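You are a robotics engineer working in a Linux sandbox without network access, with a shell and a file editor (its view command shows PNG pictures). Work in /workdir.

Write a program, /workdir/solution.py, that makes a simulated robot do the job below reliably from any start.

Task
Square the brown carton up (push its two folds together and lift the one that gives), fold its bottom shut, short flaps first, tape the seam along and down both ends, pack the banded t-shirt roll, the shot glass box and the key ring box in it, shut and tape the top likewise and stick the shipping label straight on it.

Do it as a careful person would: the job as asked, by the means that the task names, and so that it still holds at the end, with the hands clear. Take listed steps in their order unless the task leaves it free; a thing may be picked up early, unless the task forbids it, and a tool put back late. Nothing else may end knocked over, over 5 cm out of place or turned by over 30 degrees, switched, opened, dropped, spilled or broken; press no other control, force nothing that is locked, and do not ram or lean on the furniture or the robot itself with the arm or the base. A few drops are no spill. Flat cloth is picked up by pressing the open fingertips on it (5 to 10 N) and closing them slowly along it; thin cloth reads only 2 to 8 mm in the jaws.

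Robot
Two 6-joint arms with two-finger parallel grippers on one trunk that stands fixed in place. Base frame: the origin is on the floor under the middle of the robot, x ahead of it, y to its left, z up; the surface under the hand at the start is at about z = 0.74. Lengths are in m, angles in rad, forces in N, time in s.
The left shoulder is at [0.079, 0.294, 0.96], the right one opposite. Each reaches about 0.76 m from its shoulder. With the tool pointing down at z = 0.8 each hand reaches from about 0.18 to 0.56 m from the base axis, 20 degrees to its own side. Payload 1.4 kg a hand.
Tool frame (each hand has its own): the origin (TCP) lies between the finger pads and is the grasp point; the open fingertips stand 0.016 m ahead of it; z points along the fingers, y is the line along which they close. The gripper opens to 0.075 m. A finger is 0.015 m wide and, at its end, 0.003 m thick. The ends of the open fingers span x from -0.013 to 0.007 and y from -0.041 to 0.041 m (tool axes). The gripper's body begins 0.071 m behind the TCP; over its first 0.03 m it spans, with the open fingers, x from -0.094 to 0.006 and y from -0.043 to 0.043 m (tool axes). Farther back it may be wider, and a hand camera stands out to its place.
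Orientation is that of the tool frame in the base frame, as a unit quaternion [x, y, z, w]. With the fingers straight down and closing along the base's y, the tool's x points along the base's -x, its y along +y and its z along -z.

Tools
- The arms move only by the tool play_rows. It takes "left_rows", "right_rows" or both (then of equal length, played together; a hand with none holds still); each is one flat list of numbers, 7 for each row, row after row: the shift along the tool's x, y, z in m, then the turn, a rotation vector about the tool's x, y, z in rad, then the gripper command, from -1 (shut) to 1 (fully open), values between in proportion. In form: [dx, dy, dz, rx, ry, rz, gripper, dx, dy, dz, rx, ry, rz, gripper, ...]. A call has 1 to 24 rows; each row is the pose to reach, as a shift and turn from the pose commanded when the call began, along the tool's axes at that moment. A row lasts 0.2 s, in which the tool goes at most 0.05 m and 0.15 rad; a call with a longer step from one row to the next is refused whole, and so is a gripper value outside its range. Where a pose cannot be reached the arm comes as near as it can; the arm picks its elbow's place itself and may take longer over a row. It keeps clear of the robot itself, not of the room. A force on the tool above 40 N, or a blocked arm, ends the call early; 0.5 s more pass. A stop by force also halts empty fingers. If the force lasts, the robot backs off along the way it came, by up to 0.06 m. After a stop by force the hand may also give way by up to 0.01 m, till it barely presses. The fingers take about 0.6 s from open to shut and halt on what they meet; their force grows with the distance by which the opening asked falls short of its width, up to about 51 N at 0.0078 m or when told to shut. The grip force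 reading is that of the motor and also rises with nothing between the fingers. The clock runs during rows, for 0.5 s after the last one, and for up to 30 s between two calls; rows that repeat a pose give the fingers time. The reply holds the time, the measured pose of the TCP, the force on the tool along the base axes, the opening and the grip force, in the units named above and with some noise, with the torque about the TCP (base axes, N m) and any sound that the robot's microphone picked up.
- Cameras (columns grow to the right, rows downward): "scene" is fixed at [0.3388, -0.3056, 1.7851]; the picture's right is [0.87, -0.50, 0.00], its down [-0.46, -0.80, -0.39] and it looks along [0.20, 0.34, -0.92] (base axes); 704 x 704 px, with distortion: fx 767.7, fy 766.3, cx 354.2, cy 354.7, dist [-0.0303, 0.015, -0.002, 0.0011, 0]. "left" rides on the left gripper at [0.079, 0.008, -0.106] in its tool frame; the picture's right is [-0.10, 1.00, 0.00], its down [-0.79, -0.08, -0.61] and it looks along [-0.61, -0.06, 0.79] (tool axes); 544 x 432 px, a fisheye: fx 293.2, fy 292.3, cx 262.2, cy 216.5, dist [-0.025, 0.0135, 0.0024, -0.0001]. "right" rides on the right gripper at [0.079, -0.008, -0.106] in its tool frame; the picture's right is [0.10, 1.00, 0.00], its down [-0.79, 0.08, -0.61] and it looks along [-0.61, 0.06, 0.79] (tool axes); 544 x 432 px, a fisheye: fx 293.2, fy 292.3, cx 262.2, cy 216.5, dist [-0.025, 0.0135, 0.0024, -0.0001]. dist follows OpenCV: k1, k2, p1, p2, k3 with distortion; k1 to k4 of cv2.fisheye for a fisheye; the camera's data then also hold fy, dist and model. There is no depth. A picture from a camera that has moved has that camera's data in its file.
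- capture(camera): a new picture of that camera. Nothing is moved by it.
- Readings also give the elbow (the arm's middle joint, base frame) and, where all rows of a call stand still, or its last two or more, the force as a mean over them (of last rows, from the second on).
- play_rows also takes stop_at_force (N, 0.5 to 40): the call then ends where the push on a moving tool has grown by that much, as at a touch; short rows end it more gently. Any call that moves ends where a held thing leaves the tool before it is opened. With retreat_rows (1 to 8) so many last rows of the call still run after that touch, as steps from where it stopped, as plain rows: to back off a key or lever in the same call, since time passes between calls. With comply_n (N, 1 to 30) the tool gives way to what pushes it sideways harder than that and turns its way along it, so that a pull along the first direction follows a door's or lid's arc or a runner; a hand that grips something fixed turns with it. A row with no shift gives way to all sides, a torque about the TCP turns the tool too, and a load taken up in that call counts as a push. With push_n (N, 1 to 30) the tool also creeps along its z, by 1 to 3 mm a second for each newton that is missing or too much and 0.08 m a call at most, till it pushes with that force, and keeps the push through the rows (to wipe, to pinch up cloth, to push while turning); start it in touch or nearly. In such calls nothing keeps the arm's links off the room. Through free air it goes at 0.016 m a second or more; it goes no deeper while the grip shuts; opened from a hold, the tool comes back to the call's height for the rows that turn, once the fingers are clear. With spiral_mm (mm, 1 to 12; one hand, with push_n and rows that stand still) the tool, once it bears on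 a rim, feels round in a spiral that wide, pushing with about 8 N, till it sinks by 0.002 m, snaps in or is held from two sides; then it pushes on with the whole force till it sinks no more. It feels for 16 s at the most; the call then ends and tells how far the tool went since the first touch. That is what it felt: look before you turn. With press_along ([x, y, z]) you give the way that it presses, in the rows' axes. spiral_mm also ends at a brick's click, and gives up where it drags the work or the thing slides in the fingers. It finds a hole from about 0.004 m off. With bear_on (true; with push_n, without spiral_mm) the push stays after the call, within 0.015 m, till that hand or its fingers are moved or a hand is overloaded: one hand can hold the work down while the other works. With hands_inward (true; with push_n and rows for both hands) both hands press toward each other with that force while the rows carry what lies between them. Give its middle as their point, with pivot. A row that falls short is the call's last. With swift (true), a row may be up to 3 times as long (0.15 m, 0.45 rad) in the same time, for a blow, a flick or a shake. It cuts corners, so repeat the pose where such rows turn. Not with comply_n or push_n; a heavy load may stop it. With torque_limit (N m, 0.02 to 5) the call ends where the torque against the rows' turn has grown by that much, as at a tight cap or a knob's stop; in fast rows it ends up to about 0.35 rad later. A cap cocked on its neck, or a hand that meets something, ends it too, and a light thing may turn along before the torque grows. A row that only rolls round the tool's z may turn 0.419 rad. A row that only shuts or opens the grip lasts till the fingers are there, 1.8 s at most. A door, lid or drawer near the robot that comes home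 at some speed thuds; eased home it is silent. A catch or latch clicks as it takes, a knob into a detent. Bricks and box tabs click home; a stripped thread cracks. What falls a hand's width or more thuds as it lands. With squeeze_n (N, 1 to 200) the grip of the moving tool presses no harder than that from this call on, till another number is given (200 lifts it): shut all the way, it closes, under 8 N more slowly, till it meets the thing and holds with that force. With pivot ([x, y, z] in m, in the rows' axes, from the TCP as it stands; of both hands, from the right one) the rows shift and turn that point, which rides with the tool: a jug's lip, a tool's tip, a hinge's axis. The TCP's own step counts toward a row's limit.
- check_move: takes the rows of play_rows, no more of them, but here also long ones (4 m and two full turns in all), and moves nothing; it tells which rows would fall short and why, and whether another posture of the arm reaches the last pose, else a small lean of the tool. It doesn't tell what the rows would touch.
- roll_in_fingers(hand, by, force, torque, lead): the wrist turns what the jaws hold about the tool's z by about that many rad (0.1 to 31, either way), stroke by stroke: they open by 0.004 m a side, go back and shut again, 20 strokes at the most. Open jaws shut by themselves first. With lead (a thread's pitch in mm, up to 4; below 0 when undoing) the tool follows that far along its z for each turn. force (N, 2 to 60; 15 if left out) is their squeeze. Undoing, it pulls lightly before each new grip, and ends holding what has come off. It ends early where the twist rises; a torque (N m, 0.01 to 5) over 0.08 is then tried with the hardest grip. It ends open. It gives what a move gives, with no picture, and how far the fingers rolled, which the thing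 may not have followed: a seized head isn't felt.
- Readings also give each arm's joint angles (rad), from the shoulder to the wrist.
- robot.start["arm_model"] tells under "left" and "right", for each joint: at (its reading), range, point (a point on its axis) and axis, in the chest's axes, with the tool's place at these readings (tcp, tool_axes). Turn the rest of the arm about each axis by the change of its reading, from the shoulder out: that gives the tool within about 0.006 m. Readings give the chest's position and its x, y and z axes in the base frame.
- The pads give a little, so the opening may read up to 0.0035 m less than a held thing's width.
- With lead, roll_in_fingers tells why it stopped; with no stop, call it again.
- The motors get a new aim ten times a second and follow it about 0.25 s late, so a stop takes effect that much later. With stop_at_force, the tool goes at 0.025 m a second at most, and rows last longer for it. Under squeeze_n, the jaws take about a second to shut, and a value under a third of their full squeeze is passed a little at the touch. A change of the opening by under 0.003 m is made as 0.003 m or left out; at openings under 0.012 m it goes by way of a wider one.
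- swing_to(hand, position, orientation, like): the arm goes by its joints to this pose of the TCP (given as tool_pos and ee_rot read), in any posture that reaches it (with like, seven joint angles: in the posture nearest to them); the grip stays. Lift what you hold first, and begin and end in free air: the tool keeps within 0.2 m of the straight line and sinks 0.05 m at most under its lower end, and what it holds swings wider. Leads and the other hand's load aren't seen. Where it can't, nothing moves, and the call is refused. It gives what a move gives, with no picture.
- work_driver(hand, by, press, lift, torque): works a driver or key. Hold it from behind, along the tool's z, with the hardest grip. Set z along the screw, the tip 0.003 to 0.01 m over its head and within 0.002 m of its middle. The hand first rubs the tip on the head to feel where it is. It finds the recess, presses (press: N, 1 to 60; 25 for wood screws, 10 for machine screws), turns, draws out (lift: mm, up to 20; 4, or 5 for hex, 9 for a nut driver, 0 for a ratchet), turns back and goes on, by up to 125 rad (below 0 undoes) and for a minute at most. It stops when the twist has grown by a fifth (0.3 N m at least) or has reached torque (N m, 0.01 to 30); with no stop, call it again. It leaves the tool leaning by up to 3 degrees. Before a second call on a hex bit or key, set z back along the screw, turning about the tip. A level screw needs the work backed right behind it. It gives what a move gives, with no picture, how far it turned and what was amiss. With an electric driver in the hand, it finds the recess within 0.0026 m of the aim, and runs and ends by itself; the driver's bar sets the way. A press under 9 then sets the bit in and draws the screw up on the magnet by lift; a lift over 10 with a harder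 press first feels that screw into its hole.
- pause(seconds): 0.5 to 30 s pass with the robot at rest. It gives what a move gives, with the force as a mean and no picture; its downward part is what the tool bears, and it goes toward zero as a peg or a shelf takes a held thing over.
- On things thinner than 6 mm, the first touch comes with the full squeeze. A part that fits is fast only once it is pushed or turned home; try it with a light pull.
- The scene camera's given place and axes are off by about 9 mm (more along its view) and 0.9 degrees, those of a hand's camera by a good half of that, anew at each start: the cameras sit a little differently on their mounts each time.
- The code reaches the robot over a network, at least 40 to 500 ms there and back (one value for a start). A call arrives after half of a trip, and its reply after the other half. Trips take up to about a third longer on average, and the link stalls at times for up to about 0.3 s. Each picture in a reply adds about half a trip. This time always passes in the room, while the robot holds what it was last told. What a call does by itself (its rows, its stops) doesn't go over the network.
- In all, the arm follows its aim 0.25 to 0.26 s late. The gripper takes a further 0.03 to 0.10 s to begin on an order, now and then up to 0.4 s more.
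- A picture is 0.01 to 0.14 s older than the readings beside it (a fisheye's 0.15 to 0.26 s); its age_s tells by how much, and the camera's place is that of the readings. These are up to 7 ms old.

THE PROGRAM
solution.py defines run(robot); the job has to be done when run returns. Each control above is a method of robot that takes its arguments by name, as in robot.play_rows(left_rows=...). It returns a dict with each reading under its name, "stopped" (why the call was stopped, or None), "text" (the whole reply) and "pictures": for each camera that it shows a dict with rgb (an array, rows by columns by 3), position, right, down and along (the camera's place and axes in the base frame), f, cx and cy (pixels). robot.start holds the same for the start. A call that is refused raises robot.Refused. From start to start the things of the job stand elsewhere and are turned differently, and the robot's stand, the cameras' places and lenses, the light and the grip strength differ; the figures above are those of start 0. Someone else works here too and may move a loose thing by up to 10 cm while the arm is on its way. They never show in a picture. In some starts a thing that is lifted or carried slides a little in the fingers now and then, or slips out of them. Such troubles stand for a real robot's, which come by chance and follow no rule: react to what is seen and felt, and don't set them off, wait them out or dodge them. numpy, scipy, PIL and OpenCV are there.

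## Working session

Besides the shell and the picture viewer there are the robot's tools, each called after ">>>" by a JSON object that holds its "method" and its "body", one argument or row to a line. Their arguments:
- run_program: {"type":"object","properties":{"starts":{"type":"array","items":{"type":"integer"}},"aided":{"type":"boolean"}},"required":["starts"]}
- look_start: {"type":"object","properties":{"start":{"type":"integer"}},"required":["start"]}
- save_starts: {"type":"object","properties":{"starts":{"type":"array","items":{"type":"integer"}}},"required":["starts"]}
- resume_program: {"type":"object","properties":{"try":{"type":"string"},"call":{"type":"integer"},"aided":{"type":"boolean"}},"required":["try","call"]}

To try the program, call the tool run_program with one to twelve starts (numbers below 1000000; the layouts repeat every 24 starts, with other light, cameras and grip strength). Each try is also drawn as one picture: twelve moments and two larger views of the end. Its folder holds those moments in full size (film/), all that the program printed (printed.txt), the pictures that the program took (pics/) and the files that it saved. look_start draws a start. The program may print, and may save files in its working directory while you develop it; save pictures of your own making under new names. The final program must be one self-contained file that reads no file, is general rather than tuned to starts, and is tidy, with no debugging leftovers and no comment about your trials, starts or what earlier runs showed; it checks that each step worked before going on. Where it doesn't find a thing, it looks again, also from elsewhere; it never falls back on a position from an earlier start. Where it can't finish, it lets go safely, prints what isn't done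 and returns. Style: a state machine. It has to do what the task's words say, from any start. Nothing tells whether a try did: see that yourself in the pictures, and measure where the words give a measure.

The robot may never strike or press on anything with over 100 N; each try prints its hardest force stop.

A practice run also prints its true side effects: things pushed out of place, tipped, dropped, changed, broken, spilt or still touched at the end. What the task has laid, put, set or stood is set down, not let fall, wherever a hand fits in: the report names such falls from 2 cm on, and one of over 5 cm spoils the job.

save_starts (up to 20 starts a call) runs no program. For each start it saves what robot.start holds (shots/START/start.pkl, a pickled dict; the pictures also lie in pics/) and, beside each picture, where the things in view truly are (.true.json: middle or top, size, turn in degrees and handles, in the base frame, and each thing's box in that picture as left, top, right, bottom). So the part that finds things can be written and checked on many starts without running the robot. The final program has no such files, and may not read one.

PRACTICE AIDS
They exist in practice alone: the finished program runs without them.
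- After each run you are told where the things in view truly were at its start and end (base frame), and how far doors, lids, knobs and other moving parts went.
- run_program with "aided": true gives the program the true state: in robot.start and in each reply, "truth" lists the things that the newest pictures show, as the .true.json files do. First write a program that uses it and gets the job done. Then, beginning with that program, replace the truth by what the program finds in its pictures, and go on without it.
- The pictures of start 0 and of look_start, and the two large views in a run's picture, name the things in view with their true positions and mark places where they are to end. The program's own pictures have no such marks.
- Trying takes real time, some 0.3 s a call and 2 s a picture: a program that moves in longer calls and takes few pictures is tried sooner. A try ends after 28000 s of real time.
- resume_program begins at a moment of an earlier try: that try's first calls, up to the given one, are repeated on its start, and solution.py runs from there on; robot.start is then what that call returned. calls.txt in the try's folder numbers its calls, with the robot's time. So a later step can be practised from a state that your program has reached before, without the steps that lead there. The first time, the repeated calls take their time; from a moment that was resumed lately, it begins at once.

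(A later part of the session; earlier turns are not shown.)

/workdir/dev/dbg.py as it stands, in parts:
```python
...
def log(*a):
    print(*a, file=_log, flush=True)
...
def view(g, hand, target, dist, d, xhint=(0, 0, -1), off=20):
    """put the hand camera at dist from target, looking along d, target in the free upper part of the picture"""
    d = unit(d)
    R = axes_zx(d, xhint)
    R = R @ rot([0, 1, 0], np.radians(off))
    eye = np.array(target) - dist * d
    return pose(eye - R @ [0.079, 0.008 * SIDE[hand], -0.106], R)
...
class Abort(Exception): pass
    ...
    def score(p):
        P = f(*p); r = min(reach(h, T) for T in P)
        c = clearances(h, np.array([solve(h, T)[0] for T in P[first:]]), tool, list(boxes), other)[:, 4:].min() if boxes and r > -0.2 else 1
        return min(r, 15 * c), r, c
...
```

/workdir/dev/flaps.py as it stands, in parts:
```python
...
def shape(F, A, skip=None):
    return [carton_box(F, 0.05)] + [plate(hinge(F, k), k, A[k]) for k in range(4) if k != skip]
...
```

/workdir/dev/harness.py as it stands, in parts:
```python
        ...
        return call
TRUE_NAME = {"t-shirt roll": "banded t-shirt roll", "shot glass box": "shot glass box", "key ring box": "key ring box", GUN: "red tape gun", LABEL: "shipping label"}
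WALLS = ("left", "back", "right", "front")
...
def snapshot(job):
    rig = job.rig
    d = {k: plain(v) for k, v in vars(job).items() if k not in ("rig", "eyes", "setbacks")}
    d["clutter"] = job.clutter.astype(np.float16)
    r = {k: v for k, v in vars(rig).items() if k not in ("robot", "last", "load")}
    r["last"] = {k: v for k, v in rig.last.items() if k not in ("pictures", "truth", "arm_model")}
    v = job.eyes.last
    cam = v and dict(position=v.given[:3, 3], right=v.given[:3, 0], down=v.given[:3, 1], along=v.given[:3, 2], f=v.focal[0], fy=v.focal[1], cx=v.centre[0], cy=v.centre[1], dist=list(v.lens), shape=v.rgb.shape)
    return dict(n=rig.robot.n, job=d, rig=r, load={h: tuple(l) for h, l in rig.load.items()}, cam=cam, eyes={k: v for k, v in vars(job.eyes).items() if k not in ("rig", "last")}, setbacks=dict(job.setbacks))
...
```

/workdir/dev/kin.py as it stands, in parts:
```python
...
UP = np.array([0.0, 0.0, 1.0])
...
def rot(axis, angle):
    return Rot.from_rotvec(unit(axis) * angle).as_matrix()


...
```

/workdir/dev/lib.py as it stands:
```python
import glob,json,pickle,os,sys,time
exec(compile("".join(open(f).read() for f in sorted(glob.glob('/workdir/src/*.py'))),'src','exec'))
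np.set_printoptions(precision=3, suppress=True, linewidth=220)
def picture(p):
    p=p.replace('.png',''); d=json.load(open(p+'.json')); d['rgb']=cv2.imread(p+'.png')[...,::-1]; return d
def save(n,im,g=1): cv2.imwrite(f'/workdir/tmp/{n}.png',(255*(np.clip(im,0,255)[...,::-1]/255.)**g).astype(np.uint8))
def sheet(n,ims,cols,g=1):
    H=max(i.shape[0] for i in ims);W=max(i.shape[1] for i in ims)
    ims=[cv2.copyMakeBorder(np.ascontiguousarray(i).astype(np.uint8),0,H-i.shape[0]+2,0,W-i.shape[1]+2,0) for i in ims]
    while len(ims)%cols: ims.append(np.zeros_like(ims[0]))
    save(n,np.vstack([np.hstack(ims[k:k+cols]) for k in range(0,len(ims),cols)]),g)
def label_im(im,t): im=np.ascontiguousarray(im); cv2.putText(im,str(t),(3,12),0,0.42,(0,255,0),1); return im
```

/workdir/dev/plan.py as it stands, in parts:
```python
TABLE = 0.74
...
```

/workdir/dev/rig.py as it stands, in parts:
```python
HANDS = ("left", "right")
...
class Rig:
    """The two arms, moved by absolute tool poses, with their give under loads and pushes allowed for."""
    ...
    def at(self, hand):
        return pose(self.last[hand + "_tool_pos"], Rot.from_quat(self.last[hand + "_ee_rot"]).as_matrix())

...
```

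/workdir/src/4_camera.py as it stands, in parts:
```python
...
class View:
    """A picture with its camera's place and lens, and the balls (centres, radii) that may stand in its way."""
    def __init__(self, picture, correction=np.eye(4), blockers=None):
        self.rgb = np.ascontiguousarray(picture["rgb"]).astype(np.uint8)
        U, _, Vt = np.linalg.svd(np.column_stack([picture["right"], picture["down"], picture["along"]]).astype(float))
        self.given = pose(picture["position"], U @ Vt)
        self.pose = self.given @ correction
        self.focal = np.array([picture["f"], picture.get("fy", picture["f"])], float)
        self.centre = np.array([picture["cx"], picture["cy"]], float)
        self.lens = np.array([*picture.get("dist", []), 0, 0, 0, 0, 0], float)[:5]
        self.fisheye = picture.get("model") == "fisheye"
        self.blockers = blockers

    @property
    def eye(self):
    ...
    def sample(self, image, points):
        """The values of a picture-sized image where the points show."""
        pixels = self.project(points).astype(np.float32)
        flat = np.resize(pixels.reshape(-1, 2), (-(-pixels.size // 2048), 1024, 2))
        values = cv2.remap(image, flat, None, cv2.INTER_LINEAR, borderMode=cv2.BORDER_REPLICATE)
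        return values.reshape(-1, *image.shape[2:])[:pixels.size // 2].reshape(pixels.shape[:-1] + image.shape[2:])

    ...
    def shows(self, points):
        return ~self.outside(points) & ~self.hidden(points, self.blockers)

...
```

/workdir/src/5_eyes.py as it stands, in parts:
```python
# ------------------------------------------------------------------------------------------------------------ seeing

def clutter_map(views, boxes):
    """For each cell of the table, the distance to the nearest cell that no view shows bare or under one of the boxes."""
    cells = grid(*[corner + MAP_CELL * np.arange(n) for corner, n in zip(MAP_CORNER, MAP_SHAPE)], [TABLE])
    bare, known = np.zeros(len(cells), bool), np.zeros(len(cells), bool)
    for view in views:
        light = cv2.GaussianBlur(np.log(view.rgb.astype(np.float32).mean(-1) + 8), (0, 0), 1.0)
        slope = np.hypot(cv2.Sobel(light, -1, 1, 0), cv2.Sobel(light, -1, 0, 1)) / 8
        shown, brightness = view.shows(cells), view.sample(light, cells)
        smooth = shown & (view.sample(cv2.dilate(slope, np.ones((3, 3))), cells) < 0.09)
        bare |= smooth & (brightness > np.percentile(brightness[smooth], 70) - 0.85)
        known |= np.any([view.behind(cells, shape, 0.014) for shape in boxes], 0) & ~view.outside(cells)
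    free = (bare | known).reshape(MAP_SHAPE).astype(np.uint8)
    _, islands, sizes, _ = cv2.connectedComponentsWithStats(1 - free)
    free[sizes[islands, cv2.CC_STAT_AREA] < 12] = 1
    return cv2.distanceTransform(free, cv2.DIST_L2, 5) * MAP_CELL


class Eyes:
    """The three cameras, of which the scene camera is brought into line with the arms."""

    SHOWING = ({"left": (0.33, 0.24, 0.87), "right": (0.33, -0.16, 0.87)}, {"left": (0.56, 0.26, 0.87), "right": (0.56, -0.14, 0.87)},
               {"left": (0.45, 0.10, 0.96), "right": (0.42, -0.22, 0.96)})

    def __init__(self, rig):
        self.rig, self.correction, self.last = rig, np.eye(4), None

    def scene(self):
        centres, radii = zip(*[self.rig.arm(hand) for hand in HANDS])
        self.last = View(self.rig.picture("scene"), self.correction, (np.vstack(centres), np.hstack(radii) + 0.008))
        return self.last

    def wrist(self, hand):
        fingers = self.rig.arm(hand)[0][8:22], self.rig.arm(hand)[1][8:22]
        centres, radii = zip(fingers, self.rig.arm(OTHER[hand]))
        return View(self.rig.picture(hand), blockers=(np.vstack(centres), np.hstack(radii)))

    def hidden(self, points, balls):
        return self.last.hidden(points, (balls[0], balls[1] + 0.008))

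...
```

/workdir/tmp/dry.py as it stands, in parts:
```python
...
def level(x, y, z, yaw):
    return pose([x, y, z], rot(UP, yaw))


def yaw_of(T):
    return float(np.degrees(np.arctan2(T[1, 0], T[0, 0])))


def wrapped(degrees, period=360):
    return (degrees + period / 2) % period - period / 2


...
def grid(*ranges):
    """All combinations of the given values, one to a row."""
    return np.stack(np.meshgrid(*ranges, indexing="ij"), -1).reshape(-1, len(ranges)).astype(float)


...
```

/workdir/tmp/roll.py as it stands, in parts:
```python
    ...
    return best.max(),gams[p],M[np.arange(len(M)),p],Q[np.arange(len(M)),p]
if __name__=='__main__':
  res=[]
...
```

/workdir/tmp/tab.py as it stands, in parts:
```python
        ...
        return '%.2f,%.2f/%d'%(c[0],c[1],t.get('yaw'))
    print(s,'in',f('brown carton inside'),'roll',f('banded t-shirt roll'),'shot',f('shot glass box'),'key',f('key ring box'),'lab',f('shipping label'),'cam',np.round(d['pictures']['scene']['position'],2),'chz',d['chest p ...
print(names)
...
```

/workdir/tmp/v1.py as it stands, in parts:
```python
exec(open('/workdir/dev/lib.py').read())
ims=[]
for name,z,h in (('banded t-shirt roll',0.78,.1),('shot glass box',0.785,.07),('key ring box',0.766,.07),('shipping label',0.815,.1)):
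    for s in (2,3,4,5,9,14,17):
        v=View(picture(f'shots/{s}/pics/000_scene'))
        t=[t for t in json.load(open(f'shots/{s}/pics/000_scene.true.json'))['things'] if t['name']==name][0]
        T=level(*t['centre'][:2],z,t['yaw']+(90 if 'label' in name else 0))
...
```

View /workdir/tmp/a.png

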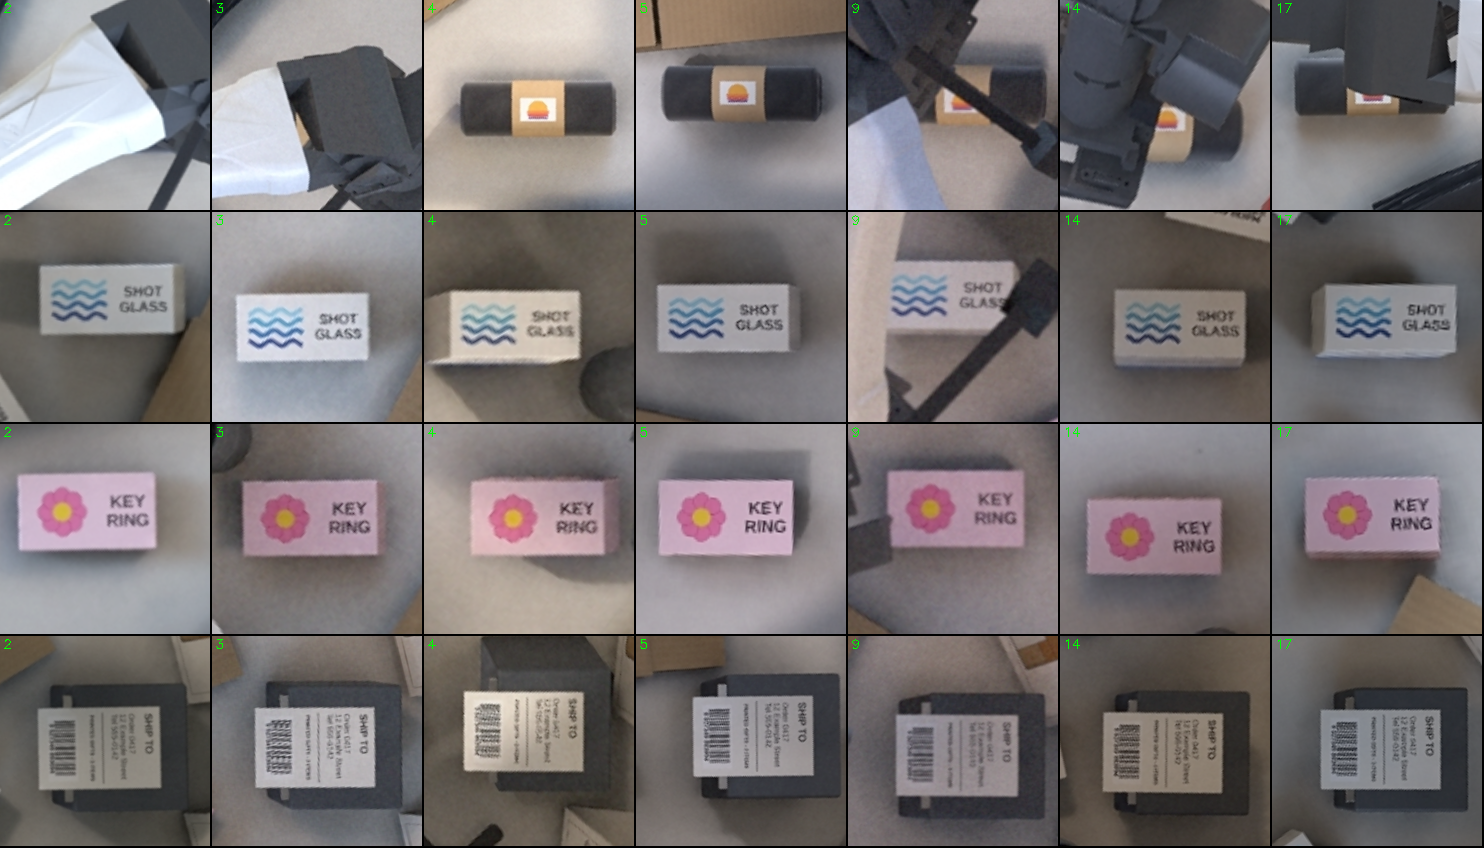

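```bash
cd /workdir; python3 - <<'E'
s=open('src/5_eyes.py').read()
head='''# ------------------------------------------------------------------------------------------------------------ seeing

def tones(rgb):
    """Lightness, redness and yellowness, on scales on which the light's strength and colour only add a constant."""
    mix = np.array([[1 / 3, 1 / 3, 1 / 3], [2, -2, 0], [1, 1, -2]], np.float32)
    return np.log(np.asarray(rgb, np.float32) + 10) @ mix.T


def polish(score, start, steps, halvings=4):
    """Climbs from a start to the nearest peak of a score that takes many rows of parameters at once."""
    best, steps = np.array(start, float), np.array(steps, float)
    stencil = grid(*[(0, -1, 1)] * len(best))
    for _ in range(60):
        tries = best + stencil * steps
        scores = score(tries)
        k = int(np.argmax(scores))
        best = tries[k]
        if k == 0:
            steps, halvings = steps / 2, halvings - 1
            if halvings < 0:
                break
    return best, float(scores[k])


def placed(points, spots):
    """Points of a thing's own frame for each row (x, y, yaw) of spots."""
    x, y, yaw = (spots[:, i, None] for i in range(3))
    a, b, z = points.T
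    return np.stack([x + a * cos(yaw) - b * sin(yaw), y + a * sin(yaw) + b * cos(yaw), z + 0 * x], -1)


class Look:
    """How a thing looks from above: patches painted one over the other, each (colour, height, x0, x1, y0, y1) or
    (colour, height, x, y, radius) in mm. A colour of None leaves the patch out."""

    def __init__(self, spacing, *patches):
        points = grid(*[np.arange(-260 + spacing / 2, 260, spacing)] * 2, [0])
        colours, (x, y, _) = np.full((len(points), 3), np.nan), points.T
        for colour, height, *shape in patches:
            if len(shape) == 3:
                inside = np.hypot(x - shape[0], y - shape[1]) <= shape[2]
            else:
                inside = (shape[0] <= x) & (x <= shape[1]) & (shape[2] <= y) & (y <= shape[3])
            colours[inside], points[inside, 2] = colour or np.nan, height
        used = ~np.isnan(colours[:, 0])
        self.points, self.tones = points[used] / 1000 + TABLE * UP, tones(colours[used])
        self.cell = max(0.004, 0.0015 * spacing)

    def likeness(self, view, points, shown=slice(None)):
        """How well the picture matches at each set of places for the points: 1 if fully, 0 if not at all."""
        seen, wanted = view.sample(view.tones, points[..., shown, :]), self.tones[shown]
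        seen, wanted = seen - seen.mean(-2, keepdims=True), wanted - wanted.mean(0)
        return 2 * (seen * wanted).sum((-1, -2)) / ((seen ** 2).sum((-1, -2)) + (wanted ** 2).sum())

    def candidates(self, view, low, high, count=5):
        """The spots between two corners where the thing is most likely to lie."""
        n = int(np.linalg.norm(self.points[:, :2], axis=1).max() / self.cell) + 1
        xs, ys = (np.arange(a - n * self.cell, b + n * self.cell, self.cell / 2) for a, b in zip(low, high))
        plan = view.sample(view.tones, grid(xs, ys, [np.median(self.points[:, 2])])).reshape(len(xs), len(ys), 3)
        plan = cv2.resize(plan, None, fx=0.5, fy=0.5, interpolation=cv2.INTER_AREA)
        yaws, scores = np.arange(0, 360, 10), []
        for yaw in yaws:
            cells = tuple(np.round(placed(self.points, np.array([[0, 0, yaw]]))[0, :, :2] / self.cell).astype(int).T + n)
            mask, pattern = np.zeros((2 * n + 1,) * 2, np.float32), np.zeros((2 * n + 1,) * 2 + (3,), np.float32)
            np.add.at(mask, cells, 1 / len(self.points))
            np.add.at(pattern, cells, (self.tones - self.tones.mean(0)) / len(self.points))
            means = [cv2.matchTemplate(image, mask, cv2.TM_CCORR) for image in (*cv2.split(plan), (plan ** 2).sum(-1))]
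            spread = means[3] - sum(mean ** 2 for mean in means[:3])
            scores.append(2 * cv2.matchTemplate(plan, pattern, cv2.TM_CCORR) / (spread + self.tones.var(0).sum()))
        scores, spots = np.array(scores), []
        for _ in range(count):
            k, i, j = np.unravel_index(np.argmax(scores), scores.shape)
            spots.append((low[0] + i * self.cell, low[1] + j * self.cell, yaws[k]))
            scores[np.abs(wrapped(yaws - yaws[k])) < 60, max(i - 5, 0):i + 6, max(j - 5, 0):j + 6] = -1
        return np.array(spots)

    def find(self, view, low=(0.18, -0.55), high=(0.78, 0.62)):
        """The spot (x, y, yaw) that matches best, and its likeness."""
        found = [(None, -1.0)]
        for spot in self.candidates(view, low, high):
            shown = view.shows(placed(self.points, spot[None])[0])
            if shown.mean() > 0.75:
                found.append(polish(lambda spots: self.likeness(view, placed(self.points, spots), shown), spot, (0.003, 0.003, 4)))
        return max(found, key=lambda match: match[1])


GREY, WHITE, DARK, RED, AMBER, BROWN = (140, 140, 140), (190, 190, 190), (42, 43, 47), (160, 52, 48), (150, 95, 42), (150, 116, 80)
LOOKS = {
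    "t-shirt roll": Look(2.5, (GREY, 20, -88, 88, -39, 39), (None, 0, -81, 81, -32, 32), (DARK, 36, -73, 73, -22, 22),
                         ((190, 150, 105), 38, -25, 25, -22, 22), ((215, 210, 210), 40, -16, 16, -11, 11), ((220, 125, 70), 40, 0, 0, 9)),
    "shot glass box": Look(1.5, (WHITE, 45, -43, 43, -21, 21), ((145, 175, 187), 45, -37, -1, 5, 14), ((115, 155, 180), 45, -37, -1, -5, 5),
                           ((110, 125, 165), 45, -37, -1, -15, -5), ((130, 130, 133), 45, 9, 37, 1, 9), ((130, 130, 133), 45, 7, 39, -9, -1)),
    "key ring box": Look(1.5, ((200, 165, 190), 26, -44, 44, -24, 24), ((195, 90, 145), 26, -17, 0, 16), ((205, 175, 75), 26, -17, 0, 6),
                         ((135, 112, 132), 26, 15, 38, 1, 11), ((135, 112, 132), 26, 13, 40, -11, -1)),
    GUN: Look(3, (GREY, 25, -75, 55, -33, 33), (None, 0, -68, 60, -22, 22), (RED, 44, -58, 58, -10, 10), (AMBER, 53, 127, 27, 52),
              (RED, 55, 127, 27, 37), (DARK, 56, 234, -33, 10)),
    LABEL: Look(2, (DARK, 75, -30, 80, -56, 56), (WHITE, 75, -57, 57, -38, 38), ((115, 115, 115), 75, -45, -21, -26, 26),
                ((155, 155, 155), 75, 10, 50, -15, 33))}
FLAT_LOOK = Look(4, (GREY, 5, -205, 205, -147, 147), (BROWN, 8, -182, 182, -125, 125), ((70, 55, 40), 10, 28, 32, -122, -52),
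                 ((70, 55, 40), 10, 28, 32, 52, 122))


def find_thing(view, name, was=None):
    """The pose of a loose thing, within a hand's length of where it was if that is given."""
    spot, likeness = LOOKS[name].find(view, *([] if was is None else [was[:2, 3] - 0.14, was[:2, 3] + 0.14]))
    if likeness < 0.55:
        return None
    x, y, yaw = spot
    if name in GOODS and was is not None:
        yaw = yaw_of(was) + wrapped(yaw - yaw_of(was), 180)
    return level(x, y, {GUN: GUN_HEIGHT, LABEL: LABEL_HEIGHT}.get(name, TABLE), yaw)


'''
s=head+s[s.index('def clutter_map'):]
open('src/5_eyes.py','w').write(s)
s=open('src/4_camera.py').read()
s=s.replace('''        self.blockers = blockers
''','''        self.blockers = blockers
        self.tones = cv2.GaussianBlur(tones(self.rgb), (0, 0), 0.7)
''')
open('src/4_camera.py','w').write(s)
E
cat > tmp/v2.py <<'E'
exec(open('/workdir/dev/lib.py').read())
TN={"t-shirt roll": "banded t-shirt roll", "shot glass box": "shot glass box", "key ring box": "key ring box", GUN: "red tape gun", LABEL: "shipping label"}
def startview(s):
    st=pickle.load(open(f'/workdir/shots/{s}/start.pkl','rb'))
    class R: start=st
    rig=Rig(R); c,r=zip(*[rig.arm(h) for h in HANDS])
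    return View(st['pictures']['scene'],blockers=(np.vstack(c),np.hstack(r)+0.008))
if __name__=='__main__':
  for s in list(range(24))+[28,31,34,36,39,47,63,71]:
    v=startview(s); T={t['name']:t for t in json.load(open(f'shots/{s}/pics/000_scene.true.json'))['things']}; out=[]; t0=time.time()
    for n in LOOKS:
        sp,l=LOOKS[n].find(v); t=T.get(TN[n])
        if sp is None: out.append('%-24s'%'none'); continue
        if t and n!=GUN: out.append('%.2f (%4.0f %4.0f %4.0f)  '%(l,*(1000*(sp[:2]-t['centre'][:2])),wrapped(sp[2]-t['yaw']-90*(n==LABEL),180 if n in GOODS else 360)))
        else: out.append('%.2f [%.3f %.3f %4.0f] '%(l,sp[0],sp[1],wrapped(sp[2])))
    sp,l=FLAT_LOOK.find(v,(0.25,-0.15),(0.6,0.3)); t=T['brown carton inside']; c=np.array(t['top'][:2])+rot(UP,t['yaw']+90)[:2,:2]@[0.044,-0.075]
    out.append('none' if sp is None else '%.2f (%4.0f %4.0f %4.0f)'%(l,*(1000*(sp[:2]-c)),wrapped(sp[2]-t['yaw']-180)))
    print('%2d'%s,*out,'%.1fs'%(time.time()-t0))
E
python3 tmp/v2.py
```

```text
 0 none                     0.80 (  -4    6   -1)   0.91 (  -5   12   -1)   0.94 [0.622 0.354   -8]  0.88 (   2    6   -2)   0.77 (   6   13   -1) 6.8s
 1 0.54 ( 100 -668  -36)   0.83 (   7   10   -0)   0.91 (   6    9   -0)   0.95 [0.595 0.399   -3]  0.94 (   5   12    0)   0.80 (   5   12    0) 7.4s
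 2 0.51 ( 148 -663   66)   0.80 ( -10   -7   -0)   0.92 ( -14   -8    1)   0.97 [0.571 0.291   10]  0.93 (  -6   -6    1)   0.63 (  -9   -1    0) 6.2s
 3 0.49 ( 217 -700  -38)   0.83 (  -4  -10    0)   0.90 (  -2   -8    0)   0.96 [0.626 0.231    8]  0.94 (  -3   -6    0)   0.77 (  -3   -8    2) 6.9s
 4 0.91 (  -8    6    0)   0.86 (  -5    9   -0)   0.89 (  -5    8    0)   0.96 [0.608 0.388  -11]  0.93 (  -6    9   -0)   0.78 (  -2    7    1) 6.1s
 5 0.87 (  11    3   -1)   0.83 (  11    3    0)   0.91 (  12    4   -0)   0.86 [0.541 0.364    2]  0.93 (  12    4    0)   0.70 (  13    6    1) 6.9s
 6 0.53 (  94 -726    0)   0.81 (   5  -14   -1)   0.88 (   3  -17    0)   0.96 [0.583 0.362   14]  0.93 (   7  -13    1)   0.78 (   2  -14    2) 7.4s
 7 0.91 ( -15   -5   -0)   none                     0.79 ( -17   27   21)   none                     0.96 ( -15   -7   -0)   0.45 (  22   54  -85) 4.3s
 8 0.51 ( 128 -685   17)   0.83 (  -6    6   -1)   0.91 (  -7    4    0)   0.65 [0.683 0.501 -110]  0.94 (  -7    6    0)   0.81 (  -6    8    0) 6.4s
 9 0.53 ( 264 -705  -58)   none                     0.91 (  -7  -12    0)   0.67 [0.783 0.205  134]  0.93 (  -2  -15   -0)   0.43 (  10   -2 -134) 4.6s
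10 0.52 (  88  315  -74)   none                     0.91 (   9   -7    0)   0.95 [0.599 0.227   -2]  0.95 (  11   -6   -0)   none 4.4s
11 none                     0.85 (  19   13    0)   0.91 (  17   12    0)   0.80 [0.580 0.317   -6]  0.94 (  19   14    0)   0.73 (  20   15    0) 6.7s
12 0.89 (  -5    9   -1)   0.81 ( -11    3   -2)   0.44 ( 257  520   87)   0.96 [0.613 0.214   -2]  0.94 ( -13    5   -1)   0.76 (  -5    6    0) 5.7s
13 0.89 (   3   -0   -0)   0.83 (  -0  -10   -2)   0.91 (  -1   -7   -1)   0.71 [0.649 0.467  -52]  0.93 (   1   -9   -0)   0.76 (   8   -3   -0) 6.3s
14 0.56 ( 146 -674   16)   0.85 (  -0  -11   -1)   0.90 (  -2   -8   -0)   0.95 [0.635 0.314    5]  0.95 (  -1  -11   -1)   0.75 (   5   -9   -0) 6.5s
15 0.81 (  -8   13   -2)   0.50 (  91  129   18)   0.81 ( -19   11   -1)   0.94 [0.571 0.280   -6]  0.92 ( -18    7   -1)   0.69 ( -12    6    0) 6.8s
16 0.52 ( 128 -664  -82)   0.83 (  13    0   -0)   0.91 (  14   -2    1)   0.96 [0.582 0.311   -3]  0.93 (  12    1    0)   0.69 (  14    1    0) 6.6s
17 0.47 ( 137 -735  -61)   0.82 (   1   -9   -1)   0.90 (   1  -10    0)   0.97 [0.596 0.232   -0]  0.95 (  -1   -9    0)   0.68 (   2  -11    0) 6.5s
18 0.52 ( 151 -682   12)   0.82 (  20   -9   -0)   0.87 (  23  -10    1)   0.96 [0.628 0.315   20]  0.92 (  27   -7   -0)   0.65 (  20   -5   -1) 6.5s
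19 0.47 ( 126 -678  -28)   0.51 (-173  328  -37)   0.88 (   8    1    0)   0.63 [0.626 0.254   21]  none                     0.66 (  12   -0    1) 6.1s
20 0.52 ( 265 -672   48)   0.84 (   6   -0   -1)   none                     0.96 [0.550 0.277   -4]  0.94 (   6   -4   -1)   0.50 (  16   -1    1) 5.7s
21 0.47 ( 299 -713  -42)   0.82 (  -4   -6   -0)   0.89 (  -4   -7    0)   0.67 [0.791 0.273  137]  0.94 (  -4   -7    0)   0.70 (  -4   -7    0) 6.9s
22 0.51 ( 207 -618   48)   0.69 ( -17  179  -49)   0.37 ( 400  116  -81)   0.69 [0.733 0.280  128]  0.93 (   2   15    1)   0.66 (   1   -1 -177) 5.8s
23 none                     0.83 (  -5   13   -0)   0.90 (  -2   13   -0)   0.68 [0.764 0.288  104]  0.94 (   0   12   -0)   0.74 (   1   20    0) 6.9s
28 0.51 ( 202 -734   21)   0.84 (  26   13   -0)   0.89 (  28   11    1)   0.95 [0.637 0.386  -10]  0.93 (  24   15    0)   0.71 (  28   10    1) 5.9s
31 0.45 ( -51  -48  -89)   none                     none                     0.71 [0.617 0.392 -110]  none                     0.42 (  48   50  -86) 4.1s
34 0.55 ( 103 -721  -86)   0.85 (  -9   -1   -1)   0.90 (  -8   -2   -0)   0.94 [0.587 0.238   -3]  0.93 (  -4   -2   -0)   0.76 (  -6    3   -0) 6.2s
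36 none                     0.83 (   3   -8   -1)   0.89 (   6   -1   -1)   0.96 [0.626 0.197   -1]  0.96 (   1   -4   -1)   0.63 (  11   -5    1) 5.8s
39 0.90 ( -10    7   -0)   0.83 (  -9   12   -0)   0.90 ( -10   11    0)   0.96 [0.563 0.277   -5]  0.92 ( -13   14    0)   0.72 (  -9   10    0) 5.7s
47 0.91 ( -16    9   -1)   0.85 ( -20   10   -1)   0.89 ( -20   10   -0)   0.96 [0.561 0.390  -12]  0.94 ( -21    8   -0)   0.67 ( -13    6    1) 6.6s
63 0.53 ( 110  365   40)   0.83 (  -9   11   -1)   0.90 ( -11   12    0)   0.94 [0.567 0.283   -4]  0.95 ( -10   12   -0)   0.80 (  -8   14   -0) 6.8s
71 0.50 ( 100 -675  -18)   0.86 (   1   -4    0)   0.87 (   2   -3    0)   0.78 [0.575 0.378  -10]  0.94 (   3   -2    0)   0.71 (   4   -2    0) 6.9s
```

```bash
cd /workdir; dev/dryrun "STOP_AT='survey'" 0 1 2 3 4 5 6 7 8 9 10 11; dev/build "STOP_AT='survey'"
```

```text
start 0 [0. 0.]
    == END survey #12 t=21
    cpu 1
start 1 [0.   0.05]
    == END survey #12 t=20
    cpu 1
start 2 [-0.05 -0.05]
    == END survey #13 t=26
    cpu 1
start 3 [ 0.  -0.1]
    == END survey #13 t=26
    cpu 1
start 4 [0. 0.]
    == END survey #12 t=21
    cpu 1
start 5 [-0.05  0.05]
    == END survey #12 t=20
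    cpu 1
start 6 [-0.05  0.05]
    == END survey #13 t=26
    cpu 1
start 7 [-0.05 -0.1 ]
    == END survey #13 t=29
    cpu 1
start 8 [-0.05  0.  ]
    == END survey #12 t=22
    cpu 1
start 9 [-0.05 -0.05]
    == END survey #12 t=20
    cpu 1
start 10 [ 0.  -0.1]
    == END survey #12 t=23
    cpu 1
start 11 [-0.05 -0.05]
    == END survey #13 t=26
    cpu 1
```

>>> {"method": "run_program", "body": {
  "starts": [0,1,2,3,4,5,6,7,8,9,10,11],
  "aided": true
}}

```text
start 0: the program ran to its end; ended at 23 s after 12 calls; force stops 0; side effects: none; picture: runs/068_start0/film.png
truly, at the start (base frame, m): banded t-shirt roll middle [0.368, 0.309, 0.76], turned 27.0 degrees; brown carton inside top [0.519, 0.143, 0.818], turned -118.0 degrees; shot glass box middle [0.532, -0.226, 0.762], turned -144.0 degrees; key ring box middle [0.298, -0.115, 0.753], turned 166.0 degrees; shipping label middle [0.698, -0.099, 0.815], turned -119.0 degrees; brown carton front bottom flap middle [0.48, 0.164, 0.742], turned to 0.0 degrees (shut 90.0, open 0.0); brown carton left bottom flap middle [0.498, 0.189, 0.748], turned to 0.0 degrees (shut 90.0, open 0.0); silicone wrap middle [0.472, -0.398, 0.772], turned -90.0 degrees; brown carton back bottom flap middle [0.41, 0.031, 0.751], turned to 0.0 degrees (shut 90.0, open 0.0); silicone wrap middle [0.472, -0.315, 0.772], turned -90.0 degrees; brown carton right bottom flap middle [0.4, 0.003, 0.744], turned to -0.0 degrees (shut 90.0, open 0.0); brown carton left wall middle [0.573, 0.149, 0.748], turned to 2.0 degrees (shut 90.0, open 0.0); brown carton back wall middle [0.489, -0.01, 0.751], turned to 178.0 degrees (shut 90.0, open 0.0); silicone wrap middle [0.555, -0.398, 0.772], turned -90.0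 degrees; oven rack middle [0.532, -0.54, 0.799], turned -90.0 degrees; white shot glass middle [0.467, -0.676, 0.78], turned -90.0 degrees
truly, at the end (base frame, m): banded t-shirt roll middle [0.368, 0.309, 0.76], turned 27.0 degrees; brown carton inside top [0.519, 0.143, 0.818], turned -118.0 degrees; shot glass box middle [0.532, -0.226, 0.762], turned -144.0 degrees; key ring box middle [0.298, -0.115, 0.753], turned 166.0 degrees; shipping label middle [0.698, -0.099, 0.815], turned -119.0 degrees; brown carton front bottom flap middle [0.48, 0.164, 0.742], turned to 0.0 degrees (shut 90.0, open 0.0); brown carton left bottom flap middle [0.498, 0.189, 0.748], turned to 0.0 degrees (shut 90.0, open 0.0); silicone wrap middle [0.472, -0.315, 0.772], turned -90.0 degrees; brown carton back bottom flap middle [0.41, 0.031, 0.751], turned to 0.0 degrees (shut 90.0, open 0.0); brown carton left wall middle [0.573, 0.149, 0.748], turned to 2.0 degrees (shut 90.0, open 0.0); brown carton right bottom flap middle [0.4, 0.003, 0.744], turned to -0.0 degrees (shut 90.0, open 0.0); brown carton back wall middle [0.489, -0.01, 0.751], turned to 178.0 degrees (shut 90.0, open 0.0); silicone wrap middle [0.555, -0.315, 0.772], turned -90.0 degrees; silicone wrap middle [0.472, -0.398, 0.772], turned -90.0 degrees; brown carton right wall middle [0.475, -0.037, 0.744], turned to 2.0 degrees (shut 90.0, open 0.0); brown carton left top flap middle [0.648, 0.11, 0.748], turned to 0.0 degrees (shut 90.0, open 0.0)
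truly, parts that move: brown carton front bottom flap turns from 90 (shut) to 0 (open) degrees: 0 at the start, 0 to 0 on the way, 0 at the end; brown carton left bottom flap turns from 90 (shut) to 0 (open) degrees: 0 at the start, 0 to 0 on the way, 0 at the end; brown carton back bottom flap turns from 90 (shut) to 0 (open) degrees: 0 at the start, 0 to 0 on the way, 0 at the end; brown carton right bottom flap turns from 90 (shut) to 0 (open) degrees: -0 at the start, -0 to -0 on the way, -0 at the end; brown carton left wall turns from 90 (shut) to 0 (open) degrees: 2 at the start, 2 to 2 on the way, 2 at the end; brown carton back wall turns from 90 (shut) to 0 (open) degrees: 178 at the start, 178 to 178 on the way, 178 at the end; brown carton right wall turns from 90 (shut) to 0 (open) degrees: 2 at the start, 2 to 2 on the way, 2 at the end; brown carton front top flap turns from 90 (shut) to 0 (open) degrees: 0 at the start, 0 to 0 on the way, 0 at the end

start 1: the program ran to its end; ended at 22 s after 12 calls; force stops 0; side effects: none; picture: runs/068_start1/film.png
truly, at the start (base frame, m): banded t-shirt roll middle [0.426, 0.372, 0.76], turned 81.0 degrees; brown carton inside top [0.511, 0.166, 0.818], turned -107.0 degrees; shot glass box middle [0.591, -0.168, 0.762], turned -99.0 degrees; key ring box middle [0.406, -0.133, 0.753], turned -25.0 degrees; shipping label middle [0.681, -0.152, 0.815], turned -90.0 degrees; white shot glass middle [0.467, -0.626, 0.78], turned -90.0 degrees; silicone wrap middle [0.472, -0.348, 0.772], turned -90.0 degrees; oven rack middle [0.532, -0.49, 0.799], turned -90.0 degrees; brown carton left bottom flap middle [0.481, 0.207, 0.748], turned to 0.0 degrees (shut 90.0, open 0.0);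 silicone wrap middle [0.555, -0.348, 0.772], turned -90.0 degrees; brown carton front bottom flap middle [0.468, 0.179, 0.742], turned to 0.0 degrees (shut 90.0, open 0.0); silicone wrap middle [0.472, -0.265, 0.772], turned -90.0 degrees; brown carton back bottom flap middle [0.424, 0.036, 0.751], turned to 0.0 degrees (shut 90.0, open 0.0); white shot glass middle [0.613, -0.626, 0.78], turned -90.0 degrees; silicone wrap middle [0.555, -0.265, 0.772], turned -90.0 degrees; brown carton left wall middle [0.562, 0.182, 0.748], turned to 2.0 degrees (shut 90.0, open 0.0)
truly, at the end (base frame, m): banded t-shirt roll middle [0.426, 0.372, 0.76], turned 81.0 degrees; brown carton inside top [0.511, 0.166, 0.818], turned -107.0 degrees; shot glass box middle [0.591, -0.168, 0.762], turned -99.0 degrees; key ring box middle [0.406, -0.133, 0.753], turned -25.0 degrees; shipping label middle [0.681, -0.152, 0.815], turned -90.0 degrees; silicone wrap middle [0.472, -0.265, 0.772], turned -90.0 degrees; brown carton front bottom flap middle [0.468, 0.179, 0.742], turned to 0.0 degrees (shut 90.0, open 0.0); brown carton left bottom flap middle [0.481, 0.207, 0.748], turned to 0.0 degrees (shut 90.0, open 0.0); brown carton left wall middle [0.562, 0.182, 0.748], turned to 2.0 degrees (shut 90.0, open 0.0); brown carton back bottom flap middle [0.424, 0.036, 0.751], turned to 0.0 degrees (shut 90.0, open 0.0); silicone wrap middle [0.472, -0.348, 0.772], turned -90.0 degrees; brown carton back wall middle [0.509, 0.01, 0.751], turned to 178.0 degrees (shut 90.0, open 0.0); silicone wrap middle [0.555, -0.265, 0.772], turned -90.0 degrees; brown carton right bottom flap middle [0.419, 0.006, 0.744], turned to -0.0 degrees (shut 90.0, open 0.0); brown carton right wall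 middle [0.5, -0.019, 0.744], turned to 2.0 degrees (shut 90.0, open 0.0); brown carton left top flap middle [0.643, 0.157, 0.748], turned to 0.0 degrees (shut 90.0, open 0.0)
truly, parts that move: brown carton left bottom flap turns from 90 (shut) to 0 (open) degrees: 0 at the start, 0 to 0 on the way, 0 at the end; brown carton front bottom flap turns from 90 (shut) to 0 (open) degrees: 0 at the start, 0 to 0 on the way, 0 at the end; brown carton back bottom flap turns from 90 (shut) to 0 (open) degrees: 0 at the start, 0 to 0 on the way, 0 at the end; brown carton left wall turns from 90 (shut) to 0 (open) degrees: 2 at the start, 2 to 2 on the way, 2 at the end; brown carton right bottom flap turns from 90 (shut) to 0 (open) degrees: -0 at the start, -0 to -0 on the way, -0 at the end; brown carton back wall turns from 90 (shut) to 0 (open) degrees: 178 at the start, 178 to 178 on the way, 178 at the end; brown carton right wall turns from 90 (shut) to 0 (open) degrees: 2 at the start, 2 to 2 on the way, 2 at the end; brown carton left top flap turns from 90 (shut) to 0 (open) degrees: 0 at the start, 0 to 0 on the way, 0 at the end

start 2: the program ran to its end; ended at 28 s after 13 calls; force stops 0; side effects: none; picture: runs/068_start2/film.png
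truly, at the start (base frame, m): banded t-shirt roll middle [0.31, 0.284, 0.76], turned -67.0 degrees; brown carton inside top [0.416, 0.046, 0.818], turned -74.0 degrees; shot glass box middle [0.509, -0.247, 0.762], turned 134.0 degrees; key ring box middle [0.267, -0.152, 0.753], turned 75.0 degrees; shipping label middle [0.649, -0.244, 0.815], turned -104.0 degrees; brown carton left bottom flap middle [0.369, 0.064, 0.748], turned to 0.0 degrees (shut 90.0, open 0.0); silicone wrap middle [0.422, -0.448, 0.772], turned -90.0 degrees; brown carton front bottom flap middle [0.374, 0.034, 0.742], turned to 0.0 degrees (shut 90.0, open 0.0); brown carton left wall middle [0.45, 0.088, 0.748], turned to 2.0 degrees (shut 90.0, open 0.0); oven rack middle [0.482, -0.59, 0.799], turned -90.0 degrees; white shot glass middle [0.417, -0.726, 0.78], turned -90.0 degrees; silicone wrap middle [0.422, -0.365, 0.772], turned -90.0 degrees; silicone wrap middle [0.505, -0.448, 0.772], turned -90.0 degrees; brown carton left top flap middle [0.532, 0.112, 0.748], turned to 0.0 degrees (shut 90.0, open 0.0); brown carton front top flap middle [0.544, 0.084, 0.742], turned to 0.0 degrees (shut 90.0, open 0.0); silicone wrap middle [0.505, -0.365, 0.772], turned -90.0 degrees
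truly, at the end (base frame, m): banded t-shirt roll middle [0.31, 0.284, 0.76], turned -67.0 degrees; brown carton inside top [0.416, 0.046, 0.818], turned -74.0 degrees; shot glass box middle [0.509, -0.247, 0.762], turned 134.0 degrees; key ring box middle [0.267, -0.152, 0.753], turned 75.0 degrees; shipping label middle [0.649, -0.244, 0.815], turned -104.0 degrees; brown carton left wall middle [0.45, 0.088, 0.748], turned to 2.0 degrees (shut 90.0, open 0.0); brown carton left top flap middle [0.532, 0.112, 0.748], turned to 0.0 degrees (shut 90.0, open 0.0); brown carton left bottom flap middle [0.369, 0.064, 0.748], turned to 0.0 degrees (shut 90.0, open 0.0); brown carton front top flap middle [0.544, 0.084, 0.742], turned to 0.0 degrees (shut 90.0, open 0.0); brown carton front bottom flap middle [0.374, 0.034, 0.742], turned to 0.0 degrees (shut 90.0, open 0.0); silicone wrap middle [0.422, -0.365, 0.772], turned -90.0 degrees; brown carton right bottom flap middle [0.428, -0.138, 0.744], turned to -0.0 degrees (shut 90.0, open 0.0); brown carton back bottom flap middle [0.416, -0.11, 0.751], turned to 0.0 degrees (shut 90.0, open 0.0); silicone wrap middle [0.505, -0.365, 0.772], turned -90.0 degrees; brown carton back wall middle [0.501, -0.085, 0.751], turned to 178.0 degrees (shut 90.0, open 0.0); brown carton back top flap middle [0.587, -0.06, 0.751], turned to 0.0 degrees (shut 90.0, open 0.0)
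truly, parts that move: brown carton left bottom flap turns from 90 (shut) to 0 (open) degrees: 0 at the start, 0 to 0 on the way, 0 at the end; brown carton front bottom flap turns from 90 (shut) to 0 (open) degrees: 0 at the start, 0 to 0 on the way, 0 at the end; brown carton left wall turns from 90 (shut) to 0 (open) degrees: 2 at the start, 2 to 2 on the way, 2 at the end; brown carton left top flap turns from 90 (shut) to 0 (open) degrees: 0 at the start, 0 to 0 on the way, 0 at the end; brown carton front top flap turns from 90 (shut) to 0 (open) degrees: 0 at the start, 0 to 0 on the way, 0 at the end; brown carton back bottom flap turns from 90 (shut) to 0 (open) degrees: 0 at the start, 0 to 0 on the way, 0 at the end; brown carton right bottom flap turns from 90 (shut) to 0 (open) degrees: -0 at the start, -0 to -0 on the way, -0 at the end; brown carton back wall turns from 90 (shut) to 0 (open) degrees: 178 at the start, 178 to 178 on the way, 178 at the end

start 3: the program ran to its end; ended at 31 s after 13 calls; force stops 0; side effects: none; picture: runs/068_start3/film.png
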